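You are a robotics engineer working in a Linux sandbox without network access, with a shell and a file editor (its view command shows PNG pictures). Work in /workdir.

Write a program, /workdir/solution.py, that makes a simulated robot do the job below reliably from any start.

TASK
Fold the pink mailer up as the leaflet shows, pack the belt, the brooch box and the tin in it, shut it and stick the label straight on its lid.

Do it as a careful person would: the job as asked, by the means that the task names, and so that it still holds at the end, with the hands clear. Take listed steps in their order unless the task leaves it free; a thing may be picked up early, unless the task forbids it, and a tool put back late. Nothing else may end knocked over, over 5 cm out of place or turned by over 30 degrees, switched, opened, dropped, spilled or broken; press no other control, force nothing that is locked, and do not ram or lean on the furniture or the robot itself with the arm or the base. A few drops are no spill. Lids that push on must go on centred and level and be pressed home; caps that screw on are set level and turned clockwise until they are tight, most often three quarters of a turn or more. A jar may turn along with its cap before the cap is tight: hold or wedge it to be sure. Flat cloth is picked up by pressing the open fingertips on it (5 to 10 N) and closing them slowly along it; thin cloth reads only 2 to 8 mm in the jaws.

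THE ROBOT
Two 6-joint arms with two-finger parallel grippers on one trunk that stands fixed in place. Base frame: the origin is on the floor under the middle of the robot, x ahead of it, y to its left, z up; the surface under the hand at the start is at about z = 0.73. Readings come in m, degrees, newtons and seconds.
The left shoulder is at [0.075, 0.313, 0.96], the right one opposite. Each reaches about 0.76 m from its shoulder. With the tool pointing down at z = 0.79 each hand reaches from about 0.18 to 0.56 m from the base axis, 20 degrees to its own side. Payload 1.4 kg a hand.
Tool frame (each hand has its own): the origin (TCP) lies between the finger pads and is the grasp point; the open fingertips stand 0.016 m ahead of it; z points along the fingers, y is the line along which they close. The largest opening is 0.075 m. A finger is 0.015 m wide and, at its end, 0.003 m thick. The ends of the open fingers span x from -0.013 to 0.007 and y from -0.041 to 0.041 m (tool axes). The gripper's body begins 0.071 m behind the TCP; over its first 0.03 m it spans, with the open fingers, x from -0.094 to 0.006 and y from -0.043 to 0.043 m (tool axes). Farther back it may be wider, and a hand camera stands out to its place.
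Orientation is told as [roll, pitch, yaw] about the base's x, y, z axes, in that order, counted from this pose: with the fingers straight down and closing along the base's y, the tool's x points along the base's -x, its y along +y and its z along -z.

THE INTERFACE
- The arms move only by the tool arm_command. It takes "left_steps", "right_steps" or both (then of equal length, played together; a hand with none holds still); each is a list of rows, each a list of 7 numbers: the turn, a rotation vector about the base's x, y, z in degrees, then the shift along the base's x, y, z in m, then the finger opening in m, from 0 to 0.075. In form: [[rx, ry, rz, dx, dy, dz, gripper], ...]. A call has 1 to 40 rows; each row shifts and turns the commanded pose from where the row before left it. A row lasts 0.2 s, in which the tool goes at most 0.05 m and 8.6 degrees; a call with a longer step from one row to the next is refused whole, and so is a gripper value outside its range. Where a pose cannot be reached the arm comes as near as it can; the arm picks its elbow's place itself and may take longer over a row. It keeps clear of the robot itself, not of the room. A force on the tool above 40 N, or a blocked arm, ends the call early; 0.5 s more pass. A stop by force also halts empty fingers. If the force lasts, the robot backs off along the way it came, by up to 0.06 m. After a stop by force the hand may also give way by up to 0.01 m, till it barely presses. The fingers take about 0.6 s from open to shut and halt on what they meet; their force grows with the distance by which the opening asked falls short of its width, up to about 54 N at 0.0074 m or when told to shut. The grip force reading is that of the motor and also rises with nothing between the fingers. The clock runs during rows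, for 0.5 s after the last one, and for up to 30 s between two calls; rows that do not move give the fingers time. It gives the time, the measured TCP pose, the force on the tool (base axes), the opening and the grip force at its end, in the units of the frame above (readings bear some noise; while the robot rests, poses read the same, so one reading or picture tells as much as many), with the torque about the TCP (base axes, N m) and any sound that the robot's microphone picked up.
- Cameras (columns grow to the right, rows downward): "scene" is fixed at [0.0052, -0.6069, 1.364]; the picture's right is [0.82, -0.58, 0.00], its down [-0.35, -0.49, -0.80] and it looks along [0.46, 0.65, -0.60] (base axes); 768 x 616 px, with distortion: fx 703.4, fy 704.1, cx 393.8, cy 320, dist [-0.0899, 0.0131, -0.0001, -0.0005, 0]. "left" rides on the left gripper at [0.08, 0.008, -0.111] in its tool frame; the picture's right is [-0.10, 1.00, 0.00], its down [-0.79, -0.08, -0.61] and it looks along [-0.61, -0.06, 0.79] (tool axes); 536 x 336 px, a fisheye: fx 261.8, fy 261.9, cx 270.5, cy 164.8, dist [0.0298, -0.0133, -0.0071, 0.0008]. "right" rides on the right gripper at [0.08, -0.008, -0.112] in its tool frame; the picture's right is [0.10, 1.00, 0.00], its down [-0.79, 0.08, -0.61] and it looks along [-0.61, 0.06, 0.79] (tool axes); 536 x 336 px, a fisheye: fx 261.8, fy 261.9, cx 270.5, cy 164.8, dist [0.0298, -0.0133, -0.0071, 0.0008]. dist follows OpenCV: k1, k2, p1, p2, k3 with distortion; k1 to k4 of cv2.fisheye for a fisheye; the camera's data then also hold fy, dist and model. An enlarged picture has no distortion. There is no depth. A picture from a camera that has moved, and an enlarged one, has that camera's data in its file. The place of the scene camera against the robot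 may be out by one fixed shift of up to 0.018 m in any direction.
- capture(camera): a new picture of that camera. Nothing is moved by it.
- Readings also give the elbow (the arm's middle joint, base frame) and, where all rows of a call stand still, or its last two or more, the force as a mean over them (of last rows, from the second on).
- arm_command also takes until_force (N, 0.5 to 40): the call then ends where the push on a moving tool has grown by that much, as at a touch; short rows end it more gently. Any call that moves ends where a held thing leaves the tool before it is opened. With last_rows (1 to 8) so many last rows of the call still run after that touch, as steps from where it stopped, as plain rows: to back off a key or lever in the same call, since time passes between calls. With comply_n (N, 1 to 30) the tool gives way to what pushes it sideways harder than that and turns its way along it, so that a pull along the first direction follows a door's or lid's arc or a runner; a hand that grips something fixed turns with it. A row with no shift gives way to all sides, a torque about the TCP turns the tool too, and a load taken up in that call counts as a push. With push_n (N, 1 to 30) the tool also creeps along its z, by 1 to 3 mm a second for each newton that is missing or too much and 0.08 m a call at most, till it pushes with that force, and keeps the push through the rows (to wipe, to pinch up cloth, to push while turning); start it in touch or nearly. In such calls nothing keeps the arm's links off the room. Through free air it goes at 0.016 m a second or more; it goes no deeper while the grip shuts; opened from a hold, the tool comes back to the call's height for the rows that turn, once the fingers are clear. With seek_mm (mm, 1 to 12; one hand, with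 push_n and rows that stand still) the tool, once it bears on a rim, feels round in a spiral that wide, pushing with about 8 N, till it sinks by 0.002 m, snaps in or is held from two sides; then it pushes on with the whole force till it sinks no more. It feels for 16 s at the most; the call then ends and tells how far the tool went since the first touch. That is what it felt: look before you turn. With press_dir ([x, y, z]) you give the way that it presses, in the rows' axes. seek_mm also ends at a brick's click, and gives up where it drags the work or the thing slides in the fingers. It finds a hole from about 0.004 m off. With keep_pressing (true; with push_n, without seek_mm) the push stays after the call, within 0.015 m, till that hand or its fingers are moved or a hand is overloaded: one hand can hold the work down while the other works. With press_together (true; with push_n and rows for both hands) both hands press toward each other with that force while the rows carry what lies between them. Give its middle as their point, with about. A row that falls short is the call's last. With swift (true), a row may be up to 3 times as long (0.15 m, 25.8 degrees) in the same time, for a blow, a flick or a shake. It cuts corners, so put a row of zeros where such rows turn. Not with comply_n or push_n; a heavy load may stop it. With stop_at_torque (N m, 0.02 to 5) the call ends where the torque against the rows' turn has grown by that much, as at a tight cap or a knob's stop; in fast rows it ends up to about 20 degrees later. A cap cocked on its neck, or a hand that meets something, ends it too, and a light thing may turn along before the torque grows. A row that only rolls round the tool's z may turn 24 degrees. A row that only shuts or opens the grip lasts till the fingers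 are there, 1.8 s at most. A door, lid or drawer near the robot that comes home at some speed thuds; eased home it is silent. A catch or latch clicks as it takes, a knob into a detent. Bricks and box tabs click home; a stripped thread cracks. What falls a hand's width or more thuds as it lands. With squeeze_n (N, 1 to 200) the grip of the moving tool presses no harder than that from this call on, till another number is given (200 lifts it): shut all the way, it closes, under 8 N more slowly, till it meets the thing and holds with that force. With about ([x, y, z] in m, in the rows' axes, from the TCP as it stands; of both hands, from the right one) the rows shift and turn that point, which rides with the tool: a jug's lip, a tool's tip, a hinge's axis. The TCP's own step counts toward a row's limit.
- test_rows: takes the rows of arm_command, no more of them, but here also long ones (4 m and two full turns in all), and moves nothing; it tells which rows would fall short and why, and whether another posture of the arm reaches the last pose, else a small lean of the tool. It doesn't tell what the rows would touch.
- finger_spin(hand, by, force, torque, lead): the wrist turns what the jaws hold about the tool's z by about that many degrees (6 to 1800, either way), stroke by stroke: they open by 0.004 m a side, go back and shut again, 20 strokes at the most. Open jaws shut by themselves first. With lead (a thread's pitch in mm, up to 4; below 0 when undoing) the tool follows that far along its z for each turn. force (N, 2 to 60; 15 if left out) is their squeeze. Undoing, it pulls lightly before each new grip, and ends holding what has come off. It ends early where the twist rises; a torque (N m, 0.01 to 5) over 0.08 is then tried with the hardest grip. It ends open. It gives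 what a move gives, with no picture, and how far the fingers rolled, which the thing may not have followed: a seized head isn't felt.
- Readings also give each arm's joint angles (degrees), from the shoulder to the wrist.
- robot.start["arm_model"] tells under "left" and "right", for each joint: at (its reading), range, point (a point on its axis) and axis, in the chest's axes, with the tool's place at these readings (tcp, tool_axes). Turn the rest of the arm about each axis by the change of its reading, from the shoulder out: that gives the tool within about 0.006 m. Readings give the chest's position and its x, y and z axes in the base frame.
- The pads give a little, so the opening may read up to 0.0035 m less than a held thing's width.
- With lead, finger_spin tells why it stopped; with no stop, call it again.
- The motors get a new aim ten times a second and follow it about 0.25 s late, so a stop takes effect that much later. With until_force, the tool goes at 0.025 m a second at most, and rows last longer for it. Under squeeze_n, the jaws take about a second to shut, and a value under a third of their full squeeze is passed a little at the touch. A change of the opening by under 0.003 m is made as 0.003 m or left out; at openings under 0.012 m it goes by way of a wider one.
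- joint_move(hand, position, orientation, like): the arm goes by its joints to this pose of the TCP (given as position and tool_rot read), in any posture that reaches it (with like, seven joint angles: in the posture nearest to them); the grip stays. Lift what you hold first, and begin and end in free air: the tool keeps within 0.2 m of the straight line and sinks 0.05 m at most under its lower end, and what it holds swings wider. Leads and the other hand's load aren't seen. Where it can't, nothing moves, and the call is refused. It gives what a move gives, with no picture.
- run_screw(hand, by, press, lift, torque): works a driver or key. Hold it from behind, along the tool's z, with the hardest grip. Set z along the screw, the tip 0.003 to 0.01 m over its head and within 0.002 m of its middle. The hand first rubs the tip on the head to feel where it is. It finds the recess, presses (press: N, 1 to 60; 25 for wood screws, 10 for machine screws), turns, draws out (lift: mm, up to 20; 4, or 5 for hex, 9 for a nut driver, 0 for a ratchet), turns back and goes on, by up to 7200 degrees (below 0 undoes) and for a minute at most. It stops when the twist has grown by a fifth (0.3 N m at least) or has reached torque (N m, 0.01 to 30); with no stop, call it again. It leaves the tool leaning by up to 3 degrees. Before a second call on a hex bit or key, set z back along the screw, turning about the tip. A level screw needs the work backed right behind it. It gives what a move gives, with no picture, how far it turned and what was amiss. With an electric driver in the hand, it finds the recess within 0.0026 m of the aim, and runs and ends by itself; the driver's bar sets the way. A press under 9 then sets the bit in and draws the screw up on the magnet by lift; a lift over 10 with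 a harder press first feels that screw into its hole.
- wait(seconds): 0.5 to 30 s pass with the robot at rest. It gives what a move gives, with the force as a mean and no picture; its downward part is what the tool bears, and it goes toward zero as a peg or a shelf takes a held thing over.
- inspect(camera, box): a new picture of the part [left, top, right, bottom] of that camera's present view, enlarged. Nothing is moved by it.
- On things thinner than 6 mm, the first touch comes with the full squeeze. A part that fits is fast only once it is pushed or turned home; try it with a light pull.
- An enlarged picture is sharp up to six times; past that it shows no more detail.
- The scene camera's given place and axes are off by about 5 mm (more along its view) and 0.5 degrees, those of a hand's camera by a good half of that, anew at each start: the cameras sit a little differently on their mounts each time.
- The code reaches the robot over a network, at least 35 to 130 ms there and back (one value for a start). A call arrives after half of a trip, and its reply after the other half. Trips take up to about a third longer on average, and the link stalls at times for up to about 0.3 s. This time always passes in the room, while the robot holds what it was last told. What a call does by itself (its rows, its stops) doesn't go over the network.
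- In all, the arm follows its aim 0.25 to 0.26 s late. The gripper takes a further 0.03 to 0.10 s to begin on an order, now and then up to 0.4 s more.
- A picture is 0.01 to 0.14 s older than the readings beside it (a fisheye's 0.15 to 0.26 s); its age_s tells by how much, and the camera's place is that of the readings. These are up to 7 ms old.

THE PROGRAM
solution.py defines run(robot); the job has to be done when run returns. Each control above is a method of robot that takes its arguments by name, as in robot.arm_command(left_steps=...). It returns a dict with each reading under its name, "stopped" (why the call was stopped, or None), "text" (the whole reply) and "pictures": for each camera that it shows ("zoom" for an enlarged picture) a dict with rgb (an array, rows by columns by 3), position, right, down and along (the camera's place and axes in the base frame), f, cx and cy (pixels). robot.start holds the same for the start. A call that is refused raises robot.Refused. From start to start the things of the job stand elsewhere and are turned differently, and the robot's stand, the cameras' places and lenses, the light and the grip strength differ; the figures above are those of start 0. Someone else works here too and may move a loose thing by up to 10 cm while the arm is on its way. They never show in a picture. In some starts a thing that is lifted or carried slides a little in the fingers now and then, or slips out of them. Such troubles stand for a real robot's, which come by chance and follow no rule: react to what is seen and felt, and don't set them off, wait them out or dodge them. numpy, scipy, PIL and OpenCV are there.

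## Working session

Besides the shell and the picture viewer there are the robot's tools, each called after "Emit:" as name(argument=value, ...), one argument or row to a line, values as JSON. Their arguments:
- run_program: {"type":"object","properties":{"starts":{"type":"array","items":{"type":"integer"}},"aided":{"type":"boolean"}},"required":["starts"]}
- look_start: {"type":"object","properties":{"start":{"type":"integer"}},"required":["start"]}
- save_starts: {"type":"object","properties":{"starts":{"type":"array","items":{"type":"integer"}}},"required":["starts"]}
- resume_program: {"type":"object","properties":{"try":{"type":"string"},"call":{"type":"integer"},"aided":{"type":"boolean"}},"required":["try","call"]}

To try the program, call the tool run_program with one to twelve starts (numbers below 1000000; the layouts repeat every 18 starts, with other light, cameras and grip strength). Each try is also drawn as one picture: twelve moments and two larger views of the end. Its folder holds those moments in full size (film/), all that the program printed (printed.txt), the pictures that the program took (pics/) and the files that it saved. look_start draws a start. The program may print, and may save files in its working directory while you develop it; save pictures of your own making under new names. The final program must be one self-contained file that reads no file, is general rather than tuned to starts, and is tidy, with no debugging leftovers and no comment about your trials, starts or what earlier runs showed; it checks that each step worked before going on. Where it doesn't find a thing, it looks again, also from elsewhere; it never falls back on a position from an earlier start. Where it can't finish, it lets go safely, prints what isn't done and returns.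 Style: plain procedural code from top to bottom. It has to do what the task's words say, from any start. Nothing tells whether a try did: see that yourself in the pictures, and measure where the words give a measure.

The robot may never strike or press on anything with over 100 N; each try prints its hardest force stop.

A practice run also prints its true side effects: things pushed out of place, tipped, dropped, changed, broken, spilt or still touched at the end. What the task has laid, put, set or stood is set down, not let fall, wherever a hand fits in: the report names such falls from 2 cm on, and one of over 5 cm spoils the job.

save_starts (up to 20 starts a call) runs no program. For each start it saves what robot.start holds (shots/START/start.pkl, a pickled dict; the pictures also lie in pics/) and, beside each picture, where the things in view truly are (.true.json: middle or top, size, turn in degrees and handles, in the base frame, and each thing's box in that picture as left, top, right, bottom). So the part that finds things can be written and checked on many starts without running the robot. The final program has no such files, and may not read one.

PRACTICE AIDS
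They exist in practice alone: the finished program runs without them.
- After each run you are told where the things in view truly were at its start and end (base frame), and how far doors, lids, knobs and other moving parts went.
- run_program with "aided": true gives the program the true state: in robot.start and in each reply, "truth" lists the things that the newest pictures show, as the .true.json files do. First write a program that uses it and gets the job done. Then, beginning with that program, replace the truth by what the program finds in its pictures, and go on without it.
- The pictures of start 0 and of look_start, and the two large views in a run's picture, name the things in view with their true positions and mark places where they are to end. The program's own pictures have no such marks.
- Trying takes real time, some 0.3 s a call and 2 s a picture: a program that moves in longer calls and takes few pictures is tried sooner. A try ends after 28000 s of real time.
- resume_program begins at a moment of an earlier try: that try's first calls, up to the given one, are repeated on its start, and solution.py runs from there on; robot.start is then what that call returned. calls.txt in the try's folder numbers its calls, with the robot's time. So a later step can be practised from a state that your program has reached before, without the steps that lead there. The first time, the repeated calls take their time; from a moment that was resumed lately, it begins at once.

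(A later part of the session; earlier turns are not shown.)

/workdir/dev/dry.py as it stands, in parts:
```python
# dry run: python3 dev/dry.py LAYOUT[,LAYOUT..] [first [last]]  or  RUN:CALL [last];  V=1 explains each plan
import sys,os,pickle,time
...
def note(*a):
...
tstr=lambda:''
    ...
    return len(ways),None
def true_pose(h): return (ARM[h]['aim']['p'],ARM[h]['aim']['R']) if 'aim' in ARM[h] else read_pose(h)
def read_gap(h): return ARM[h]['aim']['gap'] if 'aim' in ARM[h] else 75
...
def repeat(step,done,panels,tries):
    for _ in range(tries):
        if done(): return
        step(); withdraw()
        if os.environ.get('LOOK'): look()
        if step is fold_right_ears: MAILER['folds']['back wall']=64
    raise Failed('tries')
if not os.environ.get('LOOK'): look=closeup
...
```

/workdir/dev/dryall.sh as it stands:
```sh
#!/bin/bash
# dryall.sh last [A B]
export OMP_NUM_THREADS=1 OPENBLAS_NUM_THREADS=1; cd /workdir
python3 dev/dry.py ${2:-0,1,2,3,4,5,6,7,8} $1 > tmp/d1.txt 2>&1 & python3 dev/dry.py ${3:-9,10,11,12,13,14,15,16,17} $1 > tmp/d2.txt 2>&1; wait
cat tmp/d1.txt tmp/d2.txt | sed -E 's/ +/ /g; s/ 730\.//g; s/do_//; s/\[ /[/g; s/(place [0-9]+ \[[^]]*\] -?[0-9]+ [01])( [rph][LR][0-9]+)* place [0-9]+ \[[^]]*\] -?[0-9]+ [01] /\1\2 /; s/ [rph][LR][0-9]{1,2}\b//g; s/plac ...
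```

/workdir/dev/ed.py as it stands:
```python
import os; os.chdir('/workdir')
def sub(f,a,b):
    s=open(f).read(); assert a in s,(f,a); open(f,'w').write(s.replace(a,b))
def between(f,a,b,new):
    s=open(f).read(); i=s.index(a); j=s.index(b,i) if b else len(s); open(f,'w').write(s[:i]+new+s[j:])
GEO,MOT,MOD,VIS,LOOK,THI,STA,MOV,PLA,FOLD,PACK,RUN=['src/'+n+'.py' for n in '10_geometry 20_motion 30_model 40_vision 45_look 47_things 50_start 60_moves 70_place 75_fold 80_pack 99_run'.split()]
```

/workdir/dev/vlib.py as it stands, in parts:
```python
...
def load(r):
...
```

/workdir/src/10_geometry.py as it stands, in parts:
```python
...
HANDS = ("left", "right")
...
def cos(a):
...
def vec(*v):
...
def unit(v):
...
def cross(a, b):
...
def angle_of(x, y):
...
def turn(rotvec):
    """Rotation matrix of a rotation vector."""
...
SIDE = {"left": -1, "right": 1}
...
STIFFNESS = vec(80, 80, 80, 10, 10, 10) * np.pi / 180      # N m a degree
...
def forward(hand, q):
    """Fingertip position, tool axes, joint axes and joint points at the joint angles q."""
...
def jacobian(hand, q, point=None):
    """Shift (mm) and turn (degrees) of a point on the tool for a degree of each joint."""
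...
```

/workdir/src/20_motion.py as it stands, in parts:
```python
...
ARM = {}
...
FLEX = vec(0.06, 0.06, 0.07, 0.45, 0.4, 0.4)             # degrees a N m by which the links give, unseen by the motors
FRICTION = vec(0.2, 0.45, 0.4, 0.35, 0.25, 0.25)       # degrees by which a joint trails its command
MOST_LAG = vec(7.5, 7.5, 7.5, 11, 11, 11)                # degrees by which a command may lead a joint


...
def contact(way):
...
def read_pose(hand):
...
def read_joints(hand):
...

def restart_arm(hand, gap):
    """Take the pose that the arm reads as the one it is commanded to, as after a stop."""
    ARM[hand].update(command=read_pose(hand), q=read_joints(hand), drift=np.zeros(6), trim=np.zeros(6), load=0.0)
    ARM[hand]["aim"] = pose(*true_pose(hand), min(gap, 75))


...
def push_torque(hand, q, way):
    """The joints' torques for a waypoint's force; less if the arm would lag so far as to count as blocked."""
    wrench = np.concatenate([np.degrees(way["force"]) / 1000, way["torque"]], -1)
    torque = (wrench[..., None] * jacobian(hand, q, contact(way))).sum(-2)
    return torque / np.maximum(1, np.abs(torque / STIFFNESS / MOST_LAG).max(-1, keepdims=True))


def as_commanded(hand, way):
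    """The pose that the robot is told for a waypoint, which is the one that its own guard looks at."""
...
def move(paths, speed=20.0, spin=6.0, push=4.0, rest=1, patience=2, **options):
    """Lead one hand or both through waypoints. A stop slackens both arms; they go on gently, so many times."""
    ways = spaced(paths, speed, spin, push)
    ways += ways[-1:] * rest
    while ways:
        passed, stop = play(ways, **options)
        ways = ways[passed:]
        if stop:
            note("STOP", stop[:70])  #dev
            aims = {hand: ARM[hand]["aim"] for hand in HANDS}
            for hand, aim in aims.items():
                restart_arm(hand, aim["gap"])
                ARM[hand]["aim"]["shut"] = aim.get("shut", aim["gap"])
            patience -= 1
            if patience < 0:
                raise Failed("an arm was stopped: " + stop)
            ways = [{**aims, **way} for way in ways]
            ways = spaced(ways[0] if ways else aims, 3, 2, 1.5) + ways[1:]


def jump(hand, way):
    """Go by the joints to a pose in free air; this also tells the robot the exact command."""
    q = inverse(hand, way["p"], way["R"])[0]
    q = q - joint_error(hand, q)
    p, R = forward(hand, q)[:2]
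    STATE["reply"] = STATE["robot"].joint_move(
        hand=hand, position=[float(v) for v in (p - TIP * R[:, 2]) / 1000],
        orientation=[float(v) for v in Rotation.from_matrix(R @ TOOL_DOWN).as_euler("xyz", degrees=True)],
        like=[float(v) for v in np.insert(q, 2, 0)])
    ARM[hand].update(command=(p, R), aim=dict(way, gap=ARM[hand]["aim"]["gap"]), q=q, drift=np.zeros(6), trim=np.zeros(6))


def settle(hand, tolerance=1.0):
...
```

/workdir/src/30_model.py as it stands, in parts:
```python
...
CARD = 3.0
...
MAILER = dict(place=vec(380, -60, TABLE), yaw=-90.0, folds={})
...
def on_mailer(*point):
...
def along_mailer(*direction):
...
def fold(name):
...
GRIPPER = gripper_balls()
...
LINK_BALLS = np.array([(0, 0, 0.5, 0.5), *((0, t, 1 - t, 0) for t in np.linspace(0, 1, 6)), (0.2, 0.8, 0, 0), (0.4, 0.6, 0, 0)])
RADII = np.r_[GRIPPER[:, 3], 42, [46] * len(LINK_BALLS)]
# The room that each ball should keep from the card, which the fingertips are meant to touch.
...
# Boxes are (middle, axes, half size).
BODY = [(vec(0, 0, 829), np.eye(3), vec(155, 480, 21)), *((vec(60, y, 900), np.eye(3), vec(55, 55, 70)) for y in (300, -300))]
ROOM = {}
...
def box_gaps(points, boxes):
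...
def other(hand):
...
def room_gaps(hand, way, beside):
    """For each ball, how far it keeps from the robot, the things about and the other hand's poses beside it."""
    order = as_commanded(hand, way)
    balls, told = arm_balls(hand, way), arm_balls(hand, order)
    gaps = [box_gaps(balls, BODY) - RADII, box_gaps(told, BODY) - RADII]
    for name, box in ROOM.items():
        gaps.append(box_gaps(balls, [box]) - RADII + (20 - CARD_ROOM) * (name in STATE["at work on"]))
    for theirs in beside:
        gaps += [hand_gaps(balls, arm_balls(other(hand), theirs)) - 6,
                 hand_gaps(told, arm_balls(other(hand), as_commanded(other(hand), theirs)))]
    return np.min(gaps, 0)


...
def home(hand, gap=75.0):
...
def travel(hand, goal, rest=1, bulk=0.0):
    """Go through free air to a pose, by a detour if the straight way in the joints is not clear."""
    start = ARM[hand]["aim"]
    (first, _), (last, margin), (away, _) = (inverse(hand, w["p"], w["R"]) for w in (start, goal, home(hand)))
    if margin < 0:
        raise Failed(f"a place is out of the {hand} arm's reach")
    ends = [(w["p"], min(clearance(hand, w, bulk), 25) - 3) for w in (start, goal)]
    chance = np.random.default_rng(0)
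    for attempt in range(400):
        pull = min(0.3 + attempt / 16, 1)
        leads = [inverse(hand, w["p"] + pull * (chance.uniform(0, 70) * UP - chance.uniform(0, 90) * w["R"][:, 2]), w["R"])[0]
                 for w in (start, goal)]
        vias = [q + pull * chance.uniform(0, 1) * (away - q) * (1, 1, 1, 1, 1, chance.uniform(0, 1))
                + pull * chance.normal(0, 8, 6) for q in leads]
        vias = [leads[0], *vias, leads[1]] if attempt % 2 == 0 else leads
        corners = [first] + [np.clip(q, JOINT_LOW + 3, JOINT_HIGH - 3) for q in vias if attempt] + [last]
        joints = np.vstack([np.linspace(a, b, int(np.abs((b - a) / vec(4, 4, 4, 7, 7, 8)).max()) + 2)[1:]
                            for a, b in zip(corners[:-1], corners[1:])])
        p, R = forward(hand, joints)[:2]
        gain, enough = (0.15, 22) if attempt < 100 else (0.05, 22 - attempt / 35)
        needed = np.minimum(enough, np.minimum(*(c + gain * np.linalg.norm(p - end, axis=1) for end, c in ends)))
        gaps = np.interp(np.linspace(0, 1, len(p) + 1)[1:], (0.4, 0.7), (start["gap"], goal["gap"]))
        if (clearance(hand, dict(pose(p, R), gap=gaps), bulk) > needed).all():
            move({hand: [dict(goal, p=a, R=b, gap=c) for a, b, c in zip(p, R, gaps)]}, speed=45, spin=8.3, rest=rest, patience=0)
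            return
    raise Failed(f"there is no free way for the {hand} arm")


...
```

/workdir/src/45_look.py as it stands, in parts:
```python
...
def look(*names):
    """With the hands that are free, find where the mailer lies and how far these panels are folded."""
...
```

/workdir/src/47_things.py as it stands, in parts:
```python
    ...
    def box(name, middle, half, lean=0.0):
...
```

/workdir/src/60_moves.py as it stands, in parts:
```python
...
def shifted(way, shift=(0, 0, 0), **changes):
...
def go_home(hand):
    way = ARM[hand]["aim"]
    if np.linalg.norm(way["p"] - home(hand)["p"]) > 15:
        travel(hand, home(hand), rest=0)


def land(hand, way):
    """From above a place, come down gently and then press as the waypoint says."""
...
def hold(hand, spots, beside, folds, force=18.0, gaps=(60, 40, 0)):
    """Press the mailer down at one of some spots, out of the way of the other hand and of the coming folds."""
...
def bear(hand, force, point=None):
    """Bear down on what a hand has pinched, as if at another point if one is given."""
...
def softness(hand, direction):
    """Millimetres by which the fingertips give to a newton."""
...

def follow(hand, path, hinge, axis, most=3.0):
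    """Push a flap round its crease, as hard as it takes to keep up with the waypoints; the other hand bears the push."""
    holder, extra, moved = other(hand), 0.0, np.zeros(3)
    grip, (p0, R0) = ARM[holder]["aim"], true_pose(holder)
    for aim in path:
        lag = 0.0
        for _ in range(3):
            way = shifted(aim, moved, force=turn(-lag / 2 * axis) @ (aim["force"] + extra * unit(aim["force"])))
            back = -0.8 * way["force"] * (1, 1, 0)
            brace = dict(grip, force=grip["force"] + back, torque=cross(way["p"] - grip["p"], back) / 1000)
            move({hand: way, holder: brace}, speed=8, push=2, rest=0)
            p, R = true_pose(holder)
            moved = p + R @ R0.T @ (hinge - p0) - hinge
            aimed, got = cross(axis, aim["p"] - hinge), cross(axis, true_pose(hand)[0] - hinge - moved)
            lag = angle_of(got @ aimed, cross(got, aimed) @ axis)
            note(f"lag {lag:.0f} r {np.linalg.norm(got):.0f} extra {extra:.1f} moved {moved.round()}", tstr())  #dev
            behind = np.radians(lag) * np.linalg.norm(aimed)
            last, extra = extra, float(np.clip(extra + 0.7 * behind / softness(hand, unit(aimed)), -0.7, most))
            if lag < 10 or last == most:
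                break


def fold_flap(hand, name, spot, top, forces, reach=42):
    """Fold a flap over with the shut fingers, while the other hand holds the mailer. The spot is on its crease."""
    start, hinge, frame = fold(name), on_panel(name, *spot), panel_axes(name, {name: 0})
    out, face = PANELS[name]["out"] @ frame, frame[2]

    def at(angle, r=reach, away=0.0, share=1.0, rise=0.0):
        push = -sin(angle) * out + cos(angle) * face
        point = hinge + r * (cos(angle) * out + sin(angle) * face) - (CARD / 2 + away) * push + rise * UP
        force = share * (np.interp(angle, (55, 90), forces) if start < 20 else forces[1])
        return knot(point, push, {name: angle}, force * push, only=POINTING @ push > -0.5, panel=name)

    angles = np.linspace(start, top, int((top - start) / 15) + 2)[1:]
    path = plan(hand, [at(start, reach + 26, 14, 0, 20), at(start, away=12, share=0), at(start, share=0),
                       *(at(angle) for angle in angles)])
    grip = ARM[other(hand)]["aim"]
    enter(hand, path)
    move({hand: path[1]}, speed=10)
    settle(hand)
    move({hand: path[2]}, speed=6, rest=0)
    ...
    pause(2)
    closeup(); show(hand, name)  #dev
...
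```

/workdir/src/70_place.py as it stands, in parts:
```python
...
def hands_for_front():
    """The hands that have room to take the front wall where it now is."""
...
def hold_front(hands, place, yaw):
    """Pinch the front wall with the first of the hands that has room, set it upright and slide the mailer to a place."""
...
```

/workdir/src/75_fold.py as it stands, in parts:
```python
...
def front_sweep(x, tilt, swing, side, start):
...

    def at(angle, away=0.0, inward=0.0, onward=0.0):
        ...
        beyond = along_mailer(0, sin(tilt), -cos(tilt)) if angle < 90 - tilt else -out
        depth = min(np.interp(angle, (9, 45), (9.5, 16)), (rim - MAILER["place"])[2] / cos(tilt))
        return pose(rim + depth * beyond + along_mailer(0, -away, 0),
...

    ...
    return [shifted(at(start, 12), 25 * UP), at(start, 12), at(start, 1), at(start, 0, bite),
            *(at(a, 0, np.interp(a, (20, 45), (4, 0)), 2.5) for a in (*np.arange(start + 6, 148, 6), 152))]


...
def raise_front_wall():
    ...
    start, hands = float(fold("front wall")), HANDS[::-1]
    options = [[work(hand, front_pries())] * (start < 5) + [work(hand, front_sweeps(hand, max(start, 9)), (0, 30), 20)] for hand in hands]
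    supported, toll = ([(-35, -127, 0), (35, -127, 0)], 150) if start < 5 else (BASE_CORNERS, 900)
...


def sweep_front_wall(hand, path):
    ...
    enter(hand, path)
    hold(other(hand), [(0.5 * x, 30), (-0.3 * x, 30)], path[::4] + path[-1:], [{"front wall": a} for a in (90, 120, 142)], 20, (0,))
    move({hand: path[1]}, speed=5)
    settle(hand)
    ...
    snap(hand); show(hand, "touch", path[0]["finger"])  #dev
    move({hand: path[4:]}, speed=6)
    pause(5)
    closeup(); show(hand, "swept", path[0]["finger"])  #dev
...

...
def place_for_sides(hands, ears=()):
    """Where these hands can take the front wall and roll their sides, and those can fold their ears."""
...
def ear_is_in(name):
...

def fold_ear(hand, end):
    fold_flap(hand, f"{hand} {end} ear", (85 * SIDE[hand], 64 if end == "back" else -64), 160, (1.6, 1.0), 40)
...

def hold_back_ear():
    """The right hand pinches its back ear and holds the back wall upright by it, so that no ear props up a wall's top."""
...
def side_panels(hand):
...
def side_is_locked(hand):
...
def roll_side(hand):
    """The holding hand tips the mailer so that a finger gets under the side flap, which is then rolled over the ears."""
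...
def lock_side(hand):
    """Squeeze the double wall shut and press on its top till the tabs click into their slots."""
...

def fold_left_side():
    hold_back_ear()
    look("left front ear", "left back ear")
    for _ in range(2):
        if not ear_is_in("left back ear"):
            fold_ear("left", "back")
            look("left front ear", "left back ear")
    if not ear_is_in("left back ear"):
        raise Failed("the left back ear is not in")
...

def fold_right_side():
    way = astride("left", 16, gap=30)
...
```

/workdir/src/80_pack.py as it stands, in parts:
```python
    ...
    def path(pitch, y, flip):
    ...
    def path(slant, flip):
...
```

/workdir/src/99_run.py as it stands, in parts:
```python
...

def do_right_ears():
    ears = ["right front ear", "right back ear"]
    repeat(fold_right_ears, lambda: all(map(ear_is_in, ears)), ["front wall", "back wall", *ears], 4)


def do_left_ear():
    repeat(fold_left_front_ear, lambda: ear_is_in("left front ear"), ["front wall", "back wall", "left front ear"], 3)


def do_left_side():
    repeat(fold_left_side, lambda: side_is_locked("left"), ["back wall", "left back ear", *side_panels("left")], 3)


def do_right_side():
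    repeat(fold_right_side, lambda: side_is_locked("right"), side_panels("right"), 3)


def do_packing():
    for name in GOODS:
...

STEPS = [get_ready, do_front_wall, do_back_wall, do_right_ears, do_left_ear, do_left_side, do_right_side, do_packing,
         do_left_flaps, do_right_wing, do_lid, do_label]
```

```bash
cd /workdir
cat > tmp/e.py <<'EOF'
exec(open('/workdir/dev/ed.py').read())
sub(MOD,'BODY = [(vec(0, 0, 829), np.eye(3), vec(155, 480, 21))','BODY = [(vec(0, 0, 823), np.eye(3), vec(152, 480, 23))')
sub(MOD,'RADII = np.r_[GRIPPER[:, 3], 42,','RADII = np.r_[GRIPPER[:, 3], 46,')
sub(MOD,'gaps = [box_gaps(balls, BODY) - RADII, box_gaps(told, BODY) - RADII]','gaps = [box_gaps(balls, BODY) - RADII, 1.5 * (box_gaps(told, BODY) - RADII - 15)]')
sub(MOD,'as_commanded(other(hand), theirs)))]','as_commanded(other(hand), theirs))) - 4]')
sub(MOD,'''            move({hand: [dict(goal, p=a, R=b, gap=c) for a, b, c in zip(p, R, gaps)]}, speed=45, spin=8.3, rest=rest, patience=0)
            return
''','''            ways = [dict(goal, p=a, R=b, gap=c) for a, b, c in zip(p, R, gaps)]
            # The robot's guard reckons with the opening that the fingers have when a call begins.
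            closing = (gaps > goal["gap"] + 1).sum() + 1 if start["gap"] > goal["gap"] + 15 else 0
            for part, rows in ((ways[:closing], 0), (ways[closing:], rest)):
                if part:
                    move({hand: part}, speed=45, spin=8.3, rest=rows, patience=0)
            return
''')
sub(MOT,'''MOST_LAG = vec(7.5, 7.5, 7.5, 11, 11, 11)                # degrees by which a command may lead a joint
''','''MOST_LAG = vec(7.5, 7.5, 7.5, 11, 11, 11, 125)           # by how much a command may lead each joint, and the fingertips
''')
sub(MOT,'''    torque = (wrench[..., None] * jacobian(hand, q, contact(way))).sum(-2)
    return torque / np.maximum(1, np.abs(torque / STIFFNESS / MOST_LAG).max(-1, keepdims=True))
''','''    slopes = jacobian(hand, q, contact(way))
    torque = (wrench[..., None] * slopes).sum(-2)
    lag = torque / STIFFNESS
    lag = np.concatenate([lag, np.linalg.norm(slopes[..., :3, :] @ lag[..., None], axis=-2)], -1)
    return torque / np.maximum(1, np.abs(lag / MOST_LAG).max(-1, keepdims=True))
''')
sub(MOT,'''def restart_arm(hand, gap):
    """Take the pose that the arm reads as the one it is commanded to, as after a stop."""
    ARM[hand].update(command=read_pose(hand), q=read_joints(hand), drift=np.zeros(6), trim=np.zeros(6), load=0.0)
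''','''def restart_arm(hand, gap, load=0.0):
    """After a stop the arm is commanded to about where it reads, or read while it still bore a load."""
    q = read_joints(hand)
    ARM[hand].update(command=forward(hand, q + FLEX * load)[:2], q=q, drift=np.zeros(6), trim=np.zeros(6), load=0.0, exact=False)
''')
sub(MOT,'''restart_arm(hand, aim["gap"])''','''restart_arm(hand, aim["gap"], ARM[hand]["load"] * (hand not in stop))''')
sub(MOT,'''q=q, drift=np.zeros(6), trim=np.zeros(6))

''','''q=q, drift=np.zeros(6), trim=np.zeros(6),
                     exact=True)

''')
sub(MOV,'''        travel(hand, home(hand), rest=0)
''','''        travel(hand, home(hand), rest=0)
    if not ARM[hand]["exact"]:
        jump(hand, home(hand))
''')
between(MOV,'def follow(','def fold_flap(','''def follow(hand, path, hinge, axis, most=3.0):
    """Push a flap round its crease, as hard as it takes to keep up with the waypoints. A pinching hand bears the push."""
    holder, extra, moved = other(hand), 0.0, np.zeros(3)
    grip, (p0, R0) = ARM[holder]["aim"], true_pose(holder)
    for aim in path:
        lag, aimed = 0.0, cross(axis, contact(aim) - hinge)
        for _ in range(3):
            way = shifted(aim, moved, force=turn(-lag / 2 * axis) @ (aim["force"] + extra * unit(aimed)))
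            if "shut" in grip:
                back = -0.8 * way["force"] * (1, 1, 0)
                brace = dict(grip, force=grip["force"] + back, torque=cross(way["p"] - grip["p"], back) / 1000)
                move({hand: way, holder: brace}, speed=8, push=2, rest=0)
                p, R = true_pose(holder)
                moved = p + R @ R0.T @ (hinge - p0) - hinge
            else:
                move({hand: way}, speed=6, push=2, rest=0)
            p, R = true_pose(hand)
            got = cross(axis, contact(dict(way, p=p, R=R)) - hinge - moved)
            lag = angle_of(got @ aimed, cross(got, aimed) @ axis)
            note(f"lag {lag:.0f} r {np.linalg.norm(got):.0f} extra {extra:.1f} moved {moved.round()}", tstr())  #dev
            behind = np.radians(lag) * np.linalg.norm(aimed)
            last, extra = extra, float(np.clip(extra + 0.7 * behind / softness(hand, unit(aimed)), -0.7, most))
            if lag < 10 or last == most:
                break


''')
sub(FOLD,'''(rim - MAILER["place"])[2] / cos(tilt))''','''((rim - MAILER["place"])[2] - 2) / cos(tilt))''')
sub(FOLD,'''for a in (*np.arange(start + 6, 148, 6), 152))]''','''for a in (*np.arange(start + 6, 143, 8), 148))]''')
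sub(FOLD,'''    hold(other(hand), [(0.5 * x, 30), (-0.3 * x, 30)], path[::4] + path[-1:], [{"front wall": a} for a in (90, 120, 142)], 20, (0,))
''','''    hold(other(hand), [(x, 30), (0.5 * x, 30), (-0.3 * x, 30)], path[::3] + path[-1:], [{"front wall": a} for a in (90, 120, 142)], 18, (0,))
''')
sub(FOLD,'''    move({hand: path[4:]}, speed=6)
''','''    follow(hand, path[4:], on_mailer(0, -54, CARD / 2), along_mailer(-1, 0, 0), 4)
''')
sub(FOLD,'max(start, 9)), (0, 30), 20)]','max(start, 9)), (0, 30), 18)]')
between(FOLD,'def fold_ear(','def hold_back_ear','''def ears(hand):
    return [f"{hand} {end} ear" for end in ("front", "back")]


def ears_are_in(hand):
    return all(map(ear_is_in, ears(hand)))


def fold_ears(hand):
    """A hand folds the ears on its own side, while the other one holds the front wall."""
    if hold_front(HANDS if hands_for_front() == [hand] else [other(hand)], *place_for_sides(HANDS, [hand])) == hand:
        return
    bear(other(hand), 10)
    look("back wall")
    for name, y in zip(ears(hand), (-64, 64)):
        if not ear_is_in(name):
            fold_flap(hand, name, (85 * SIDE[hand], y), 160, (1.6, 1.0), 40)


''')
between(FOLD,'def fold_left_side','def fold_right_side','''def fold_left_side():
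    hold_back_ear()
    look(*ears("left"))
    roll_side("left")
    lock_side("left")


''')
between(RUN,'def do_right_ears','def do_packing','''def do_right_ears():
    repeat(lambda: fold_ears("right"), lambda: ears_are_in("right"), ["front wall", "back wall", *ears("right")], 4)


def do_left_ears():
    repeat(lambda: fold_ears("left"), lambda: ears_are_in("left"), ["front wall", "back wall", *ears("left")], 4)


def do_left_side():
    repeat(fold_left_side, lambda: side_is_locked("left"), ["back wall", "left back ear", *side_panels("left")], 3)


def do_right_side():
    repeat(fold_right_side, lambda: side_is_locked("right"), side_panels("right"), 3)


''')
sub(RUN,'do_left_ear,','do_left_ears,')
s=open('dev/dry.py').read().replace("        if step is fold_right_ears: MAILER['folds']['back wall']=64\n","        if fold('right back ear')>0 and fold('left outer wall')<10: MAILER['folds']['back wall']=74\n").replace("def true_pose(h)","def jump(h,w): ARM[h]['exact']=True\ndef true_pose(h)"); open('dev/dry.py','w').write(s)
EOF
python3 tmp/e.py; for s in 1 5 7 8 12 16; do grep -E 'right back ear r' runs/070_start$s/log.txt | grep -o -E 'bw=[0-9]+' | tr '\n' ' '; done; dev/dryall.sh 7 2,3,6,9 10,12,14,8
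```

```text
bw=70 bw=72 bw=74 bw=70 bw=75 bw=74 
layout 2 (272, 52, -105) | front_wall @920 [302 120] -130 1 rL357 @410 [302 120] -130 1 rL228 | back_wall @275 [286 90] -114 0 rRinf FAILED there is no room to take hold of the front wall
layout 3 (342, -30, -108) | front_wall @101 [342 -30] -108 1 | back_wall @21 [342 -30] -108 0 hR126 | right_ears @11 [366 15] -90 0 pR163 pR1073 | left_ears @7 [350 0] -90 0 pL161 pL110 | left_side !!['left'][-79 32 22]-6 !!['left'][-79 32 16]-5 !!['left'][-83 32 16]-1 !!['left'][-83 32 16]-1 !!['right'][84 18 88]-7 | right_side @6 [350 0] -90 0 !!['right'][79 32 22]-6 !!['right'][79 32 16]-6 !!['right'][83 32 11]-2 !!['right'][83 32 16]-2 !!['right'][83 32 16]-2 !!['left'][-84 32 80]-5
layout 6 (333, -42, -52) | front_wall @94 [333 -42] -52 0 | back_wall @129 [326 0] -90 0 @6 [326 0] -90 0 hR247 | right_ears @14 [350 30] -82 0 pR150 pR130 | left_ears @12 [350 30] -82 0 pL167 pL169 | left_side rLinf FAILED there is no room for the left hand to work
layout 9 (297, -24, -96) | front_wall @224 [334 30] -58 0 @70 [334 30] -58 0 | back_wall @75 [334 30] -58 0 hR167 | right_ears @623 [326 15] -90 0 pR150 pR910 | left_ears @35 [390 45] -98 0 pL127 | left_side | right_side @11 [350 60] -90 0 !!['right'][79 32 22]-4 !!['right'][79 32 16]-4 !!['left'][-84 32 80]-3
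layout 10 (330, -8, -109) | front_wall @174 [358 30] -90 0 @22 [358 30] -90 0 | back_wall @4 [358 30] -90 0 hR154 | right_ears @18 [350 30] -90 0 pR163 pR964 | left_ears @3 [350 30] -90 0 pL161 pL110 | left_side !!['left'][-79 32 22]-6 !!['left'][-79 32 16]-5 !!['left'][-83 32 11]-0 !!['left'][-83 32 16]-1 !!['left'][-83 32 16]-1 !!['right'][84 18 88]-7 | right_side @3 [350 30] -90 0 !!['right'][79 32 22]-5 !!['right'][79 32 16]-5 !!['right'][83 32 11]-1 !!['right'][83 32 16]-1 !!['right'][83 32 16]-1 !!['left'][-84 32 80]-4
layout 12 (312, -157, -88) | front_wall @177 [342 -75] -74 0 @22 [342 -75] -74 0 | back_wall @29 [342 -75] -74 0 hR222 | right_ears @8 [350 -75] -90 0 pR163 pR130 | left_ears @7 [350 -75] -90 0 pL154 pL121 | left_side !!['left'][-79 32 22]-0 !!['right'][84 18 88]-2 | right_side @3 [350 -30] -90 0 !!['right'][79 32 22]-5 !!['right'][79 32 16]-6 !!['right'][83 32 11]-1 !!['right'][83 32 16]-1 !!['right'][83 32 16]-1 !!['left'][-84 32 80]-5
layout 14 (433, -158, -78) | front_wall @111 [433 -158] -78 0 | back_wall @189 [358 -150] -90 1 @30 [358 -150] -90 0 hR309 | right_ears @32 [358 -150] -90 0 pR182 | left_ears @41 [358 -150] -90 0 pL113 | left_side | right_side @7 [358 -30] -90 0 !!['right'][79 32 22]-4 !!['right'][79 32 16]-4 !!['left'][-84 32 80]-3
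layout 8 (501, -44, -52) | front_wall @313 [470 -30] -74 0 @160 [470 -30] -74 0 | back_wall @140 [390 -15] -90 0 @16 [390 -15] -90 0 hR279 | right_ears @16 [390 -15] -90 0 pR138 pR162 | left_ears @16 [390 -15] -90 0 pL136 pL110 | left_side | right_side @16 [390 -15] -90 0
```

```bash
cd /workdir && ls && wc -l src/*.py dev/*.py devwrap.py
```

```text
build.sh
dev
devwrap.py
dry.py
exp.py
exp2.py
exp3.py
lg.sh
lib0.py
mont.py
old
pics
r.sh
res.sh
runs
shots
solution.py
src
start0
tmp
vis0.py
   155 src/10_geometry.py
   200 src/20_motion.py
   352 src/30_model.py
   254 src/40_vision.py
    45 src/45_look.py
   140 src/47_things.py
    89 src/50_start.py
   190 src/60_moves.py
   158 src/70_place.py
   317 src/75_fold.py
   314 src/80_pack.py
    87 src/99_run.py
    11 dev/brief.py
    17 dev/cal.py
    24 dev/cal2.py
    45 dev/devlib.py
    65 dev/dry.py
     6 dev/ed.py
    41 dev/explain.py
    11 dev/fr.py
     7 dev/grip.py
    19 dev/guardfit.py
    22 dev/guardfit2.py
    13 dev/lag.py
    21 dev/lay.py
    11 dev/layouts.py
    17 dev/ld.py
     5 dev/lib.py
    17 dev/rect.py
    10 dev/rep.py
    12 dev/rows.py
    35 dev/s_back.py
    27 dev/s_blade.py
    21 dev/s_pry.py
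    31 dev/stiff.py
    32 dev/t_ba.py
    14 dev/t_search.py
     9 dev/tips.py
    13 dev/trk.py
    25 dev/vlib.py
    17 dev/vw.py
    37 devwrap.py
  2936 total
```

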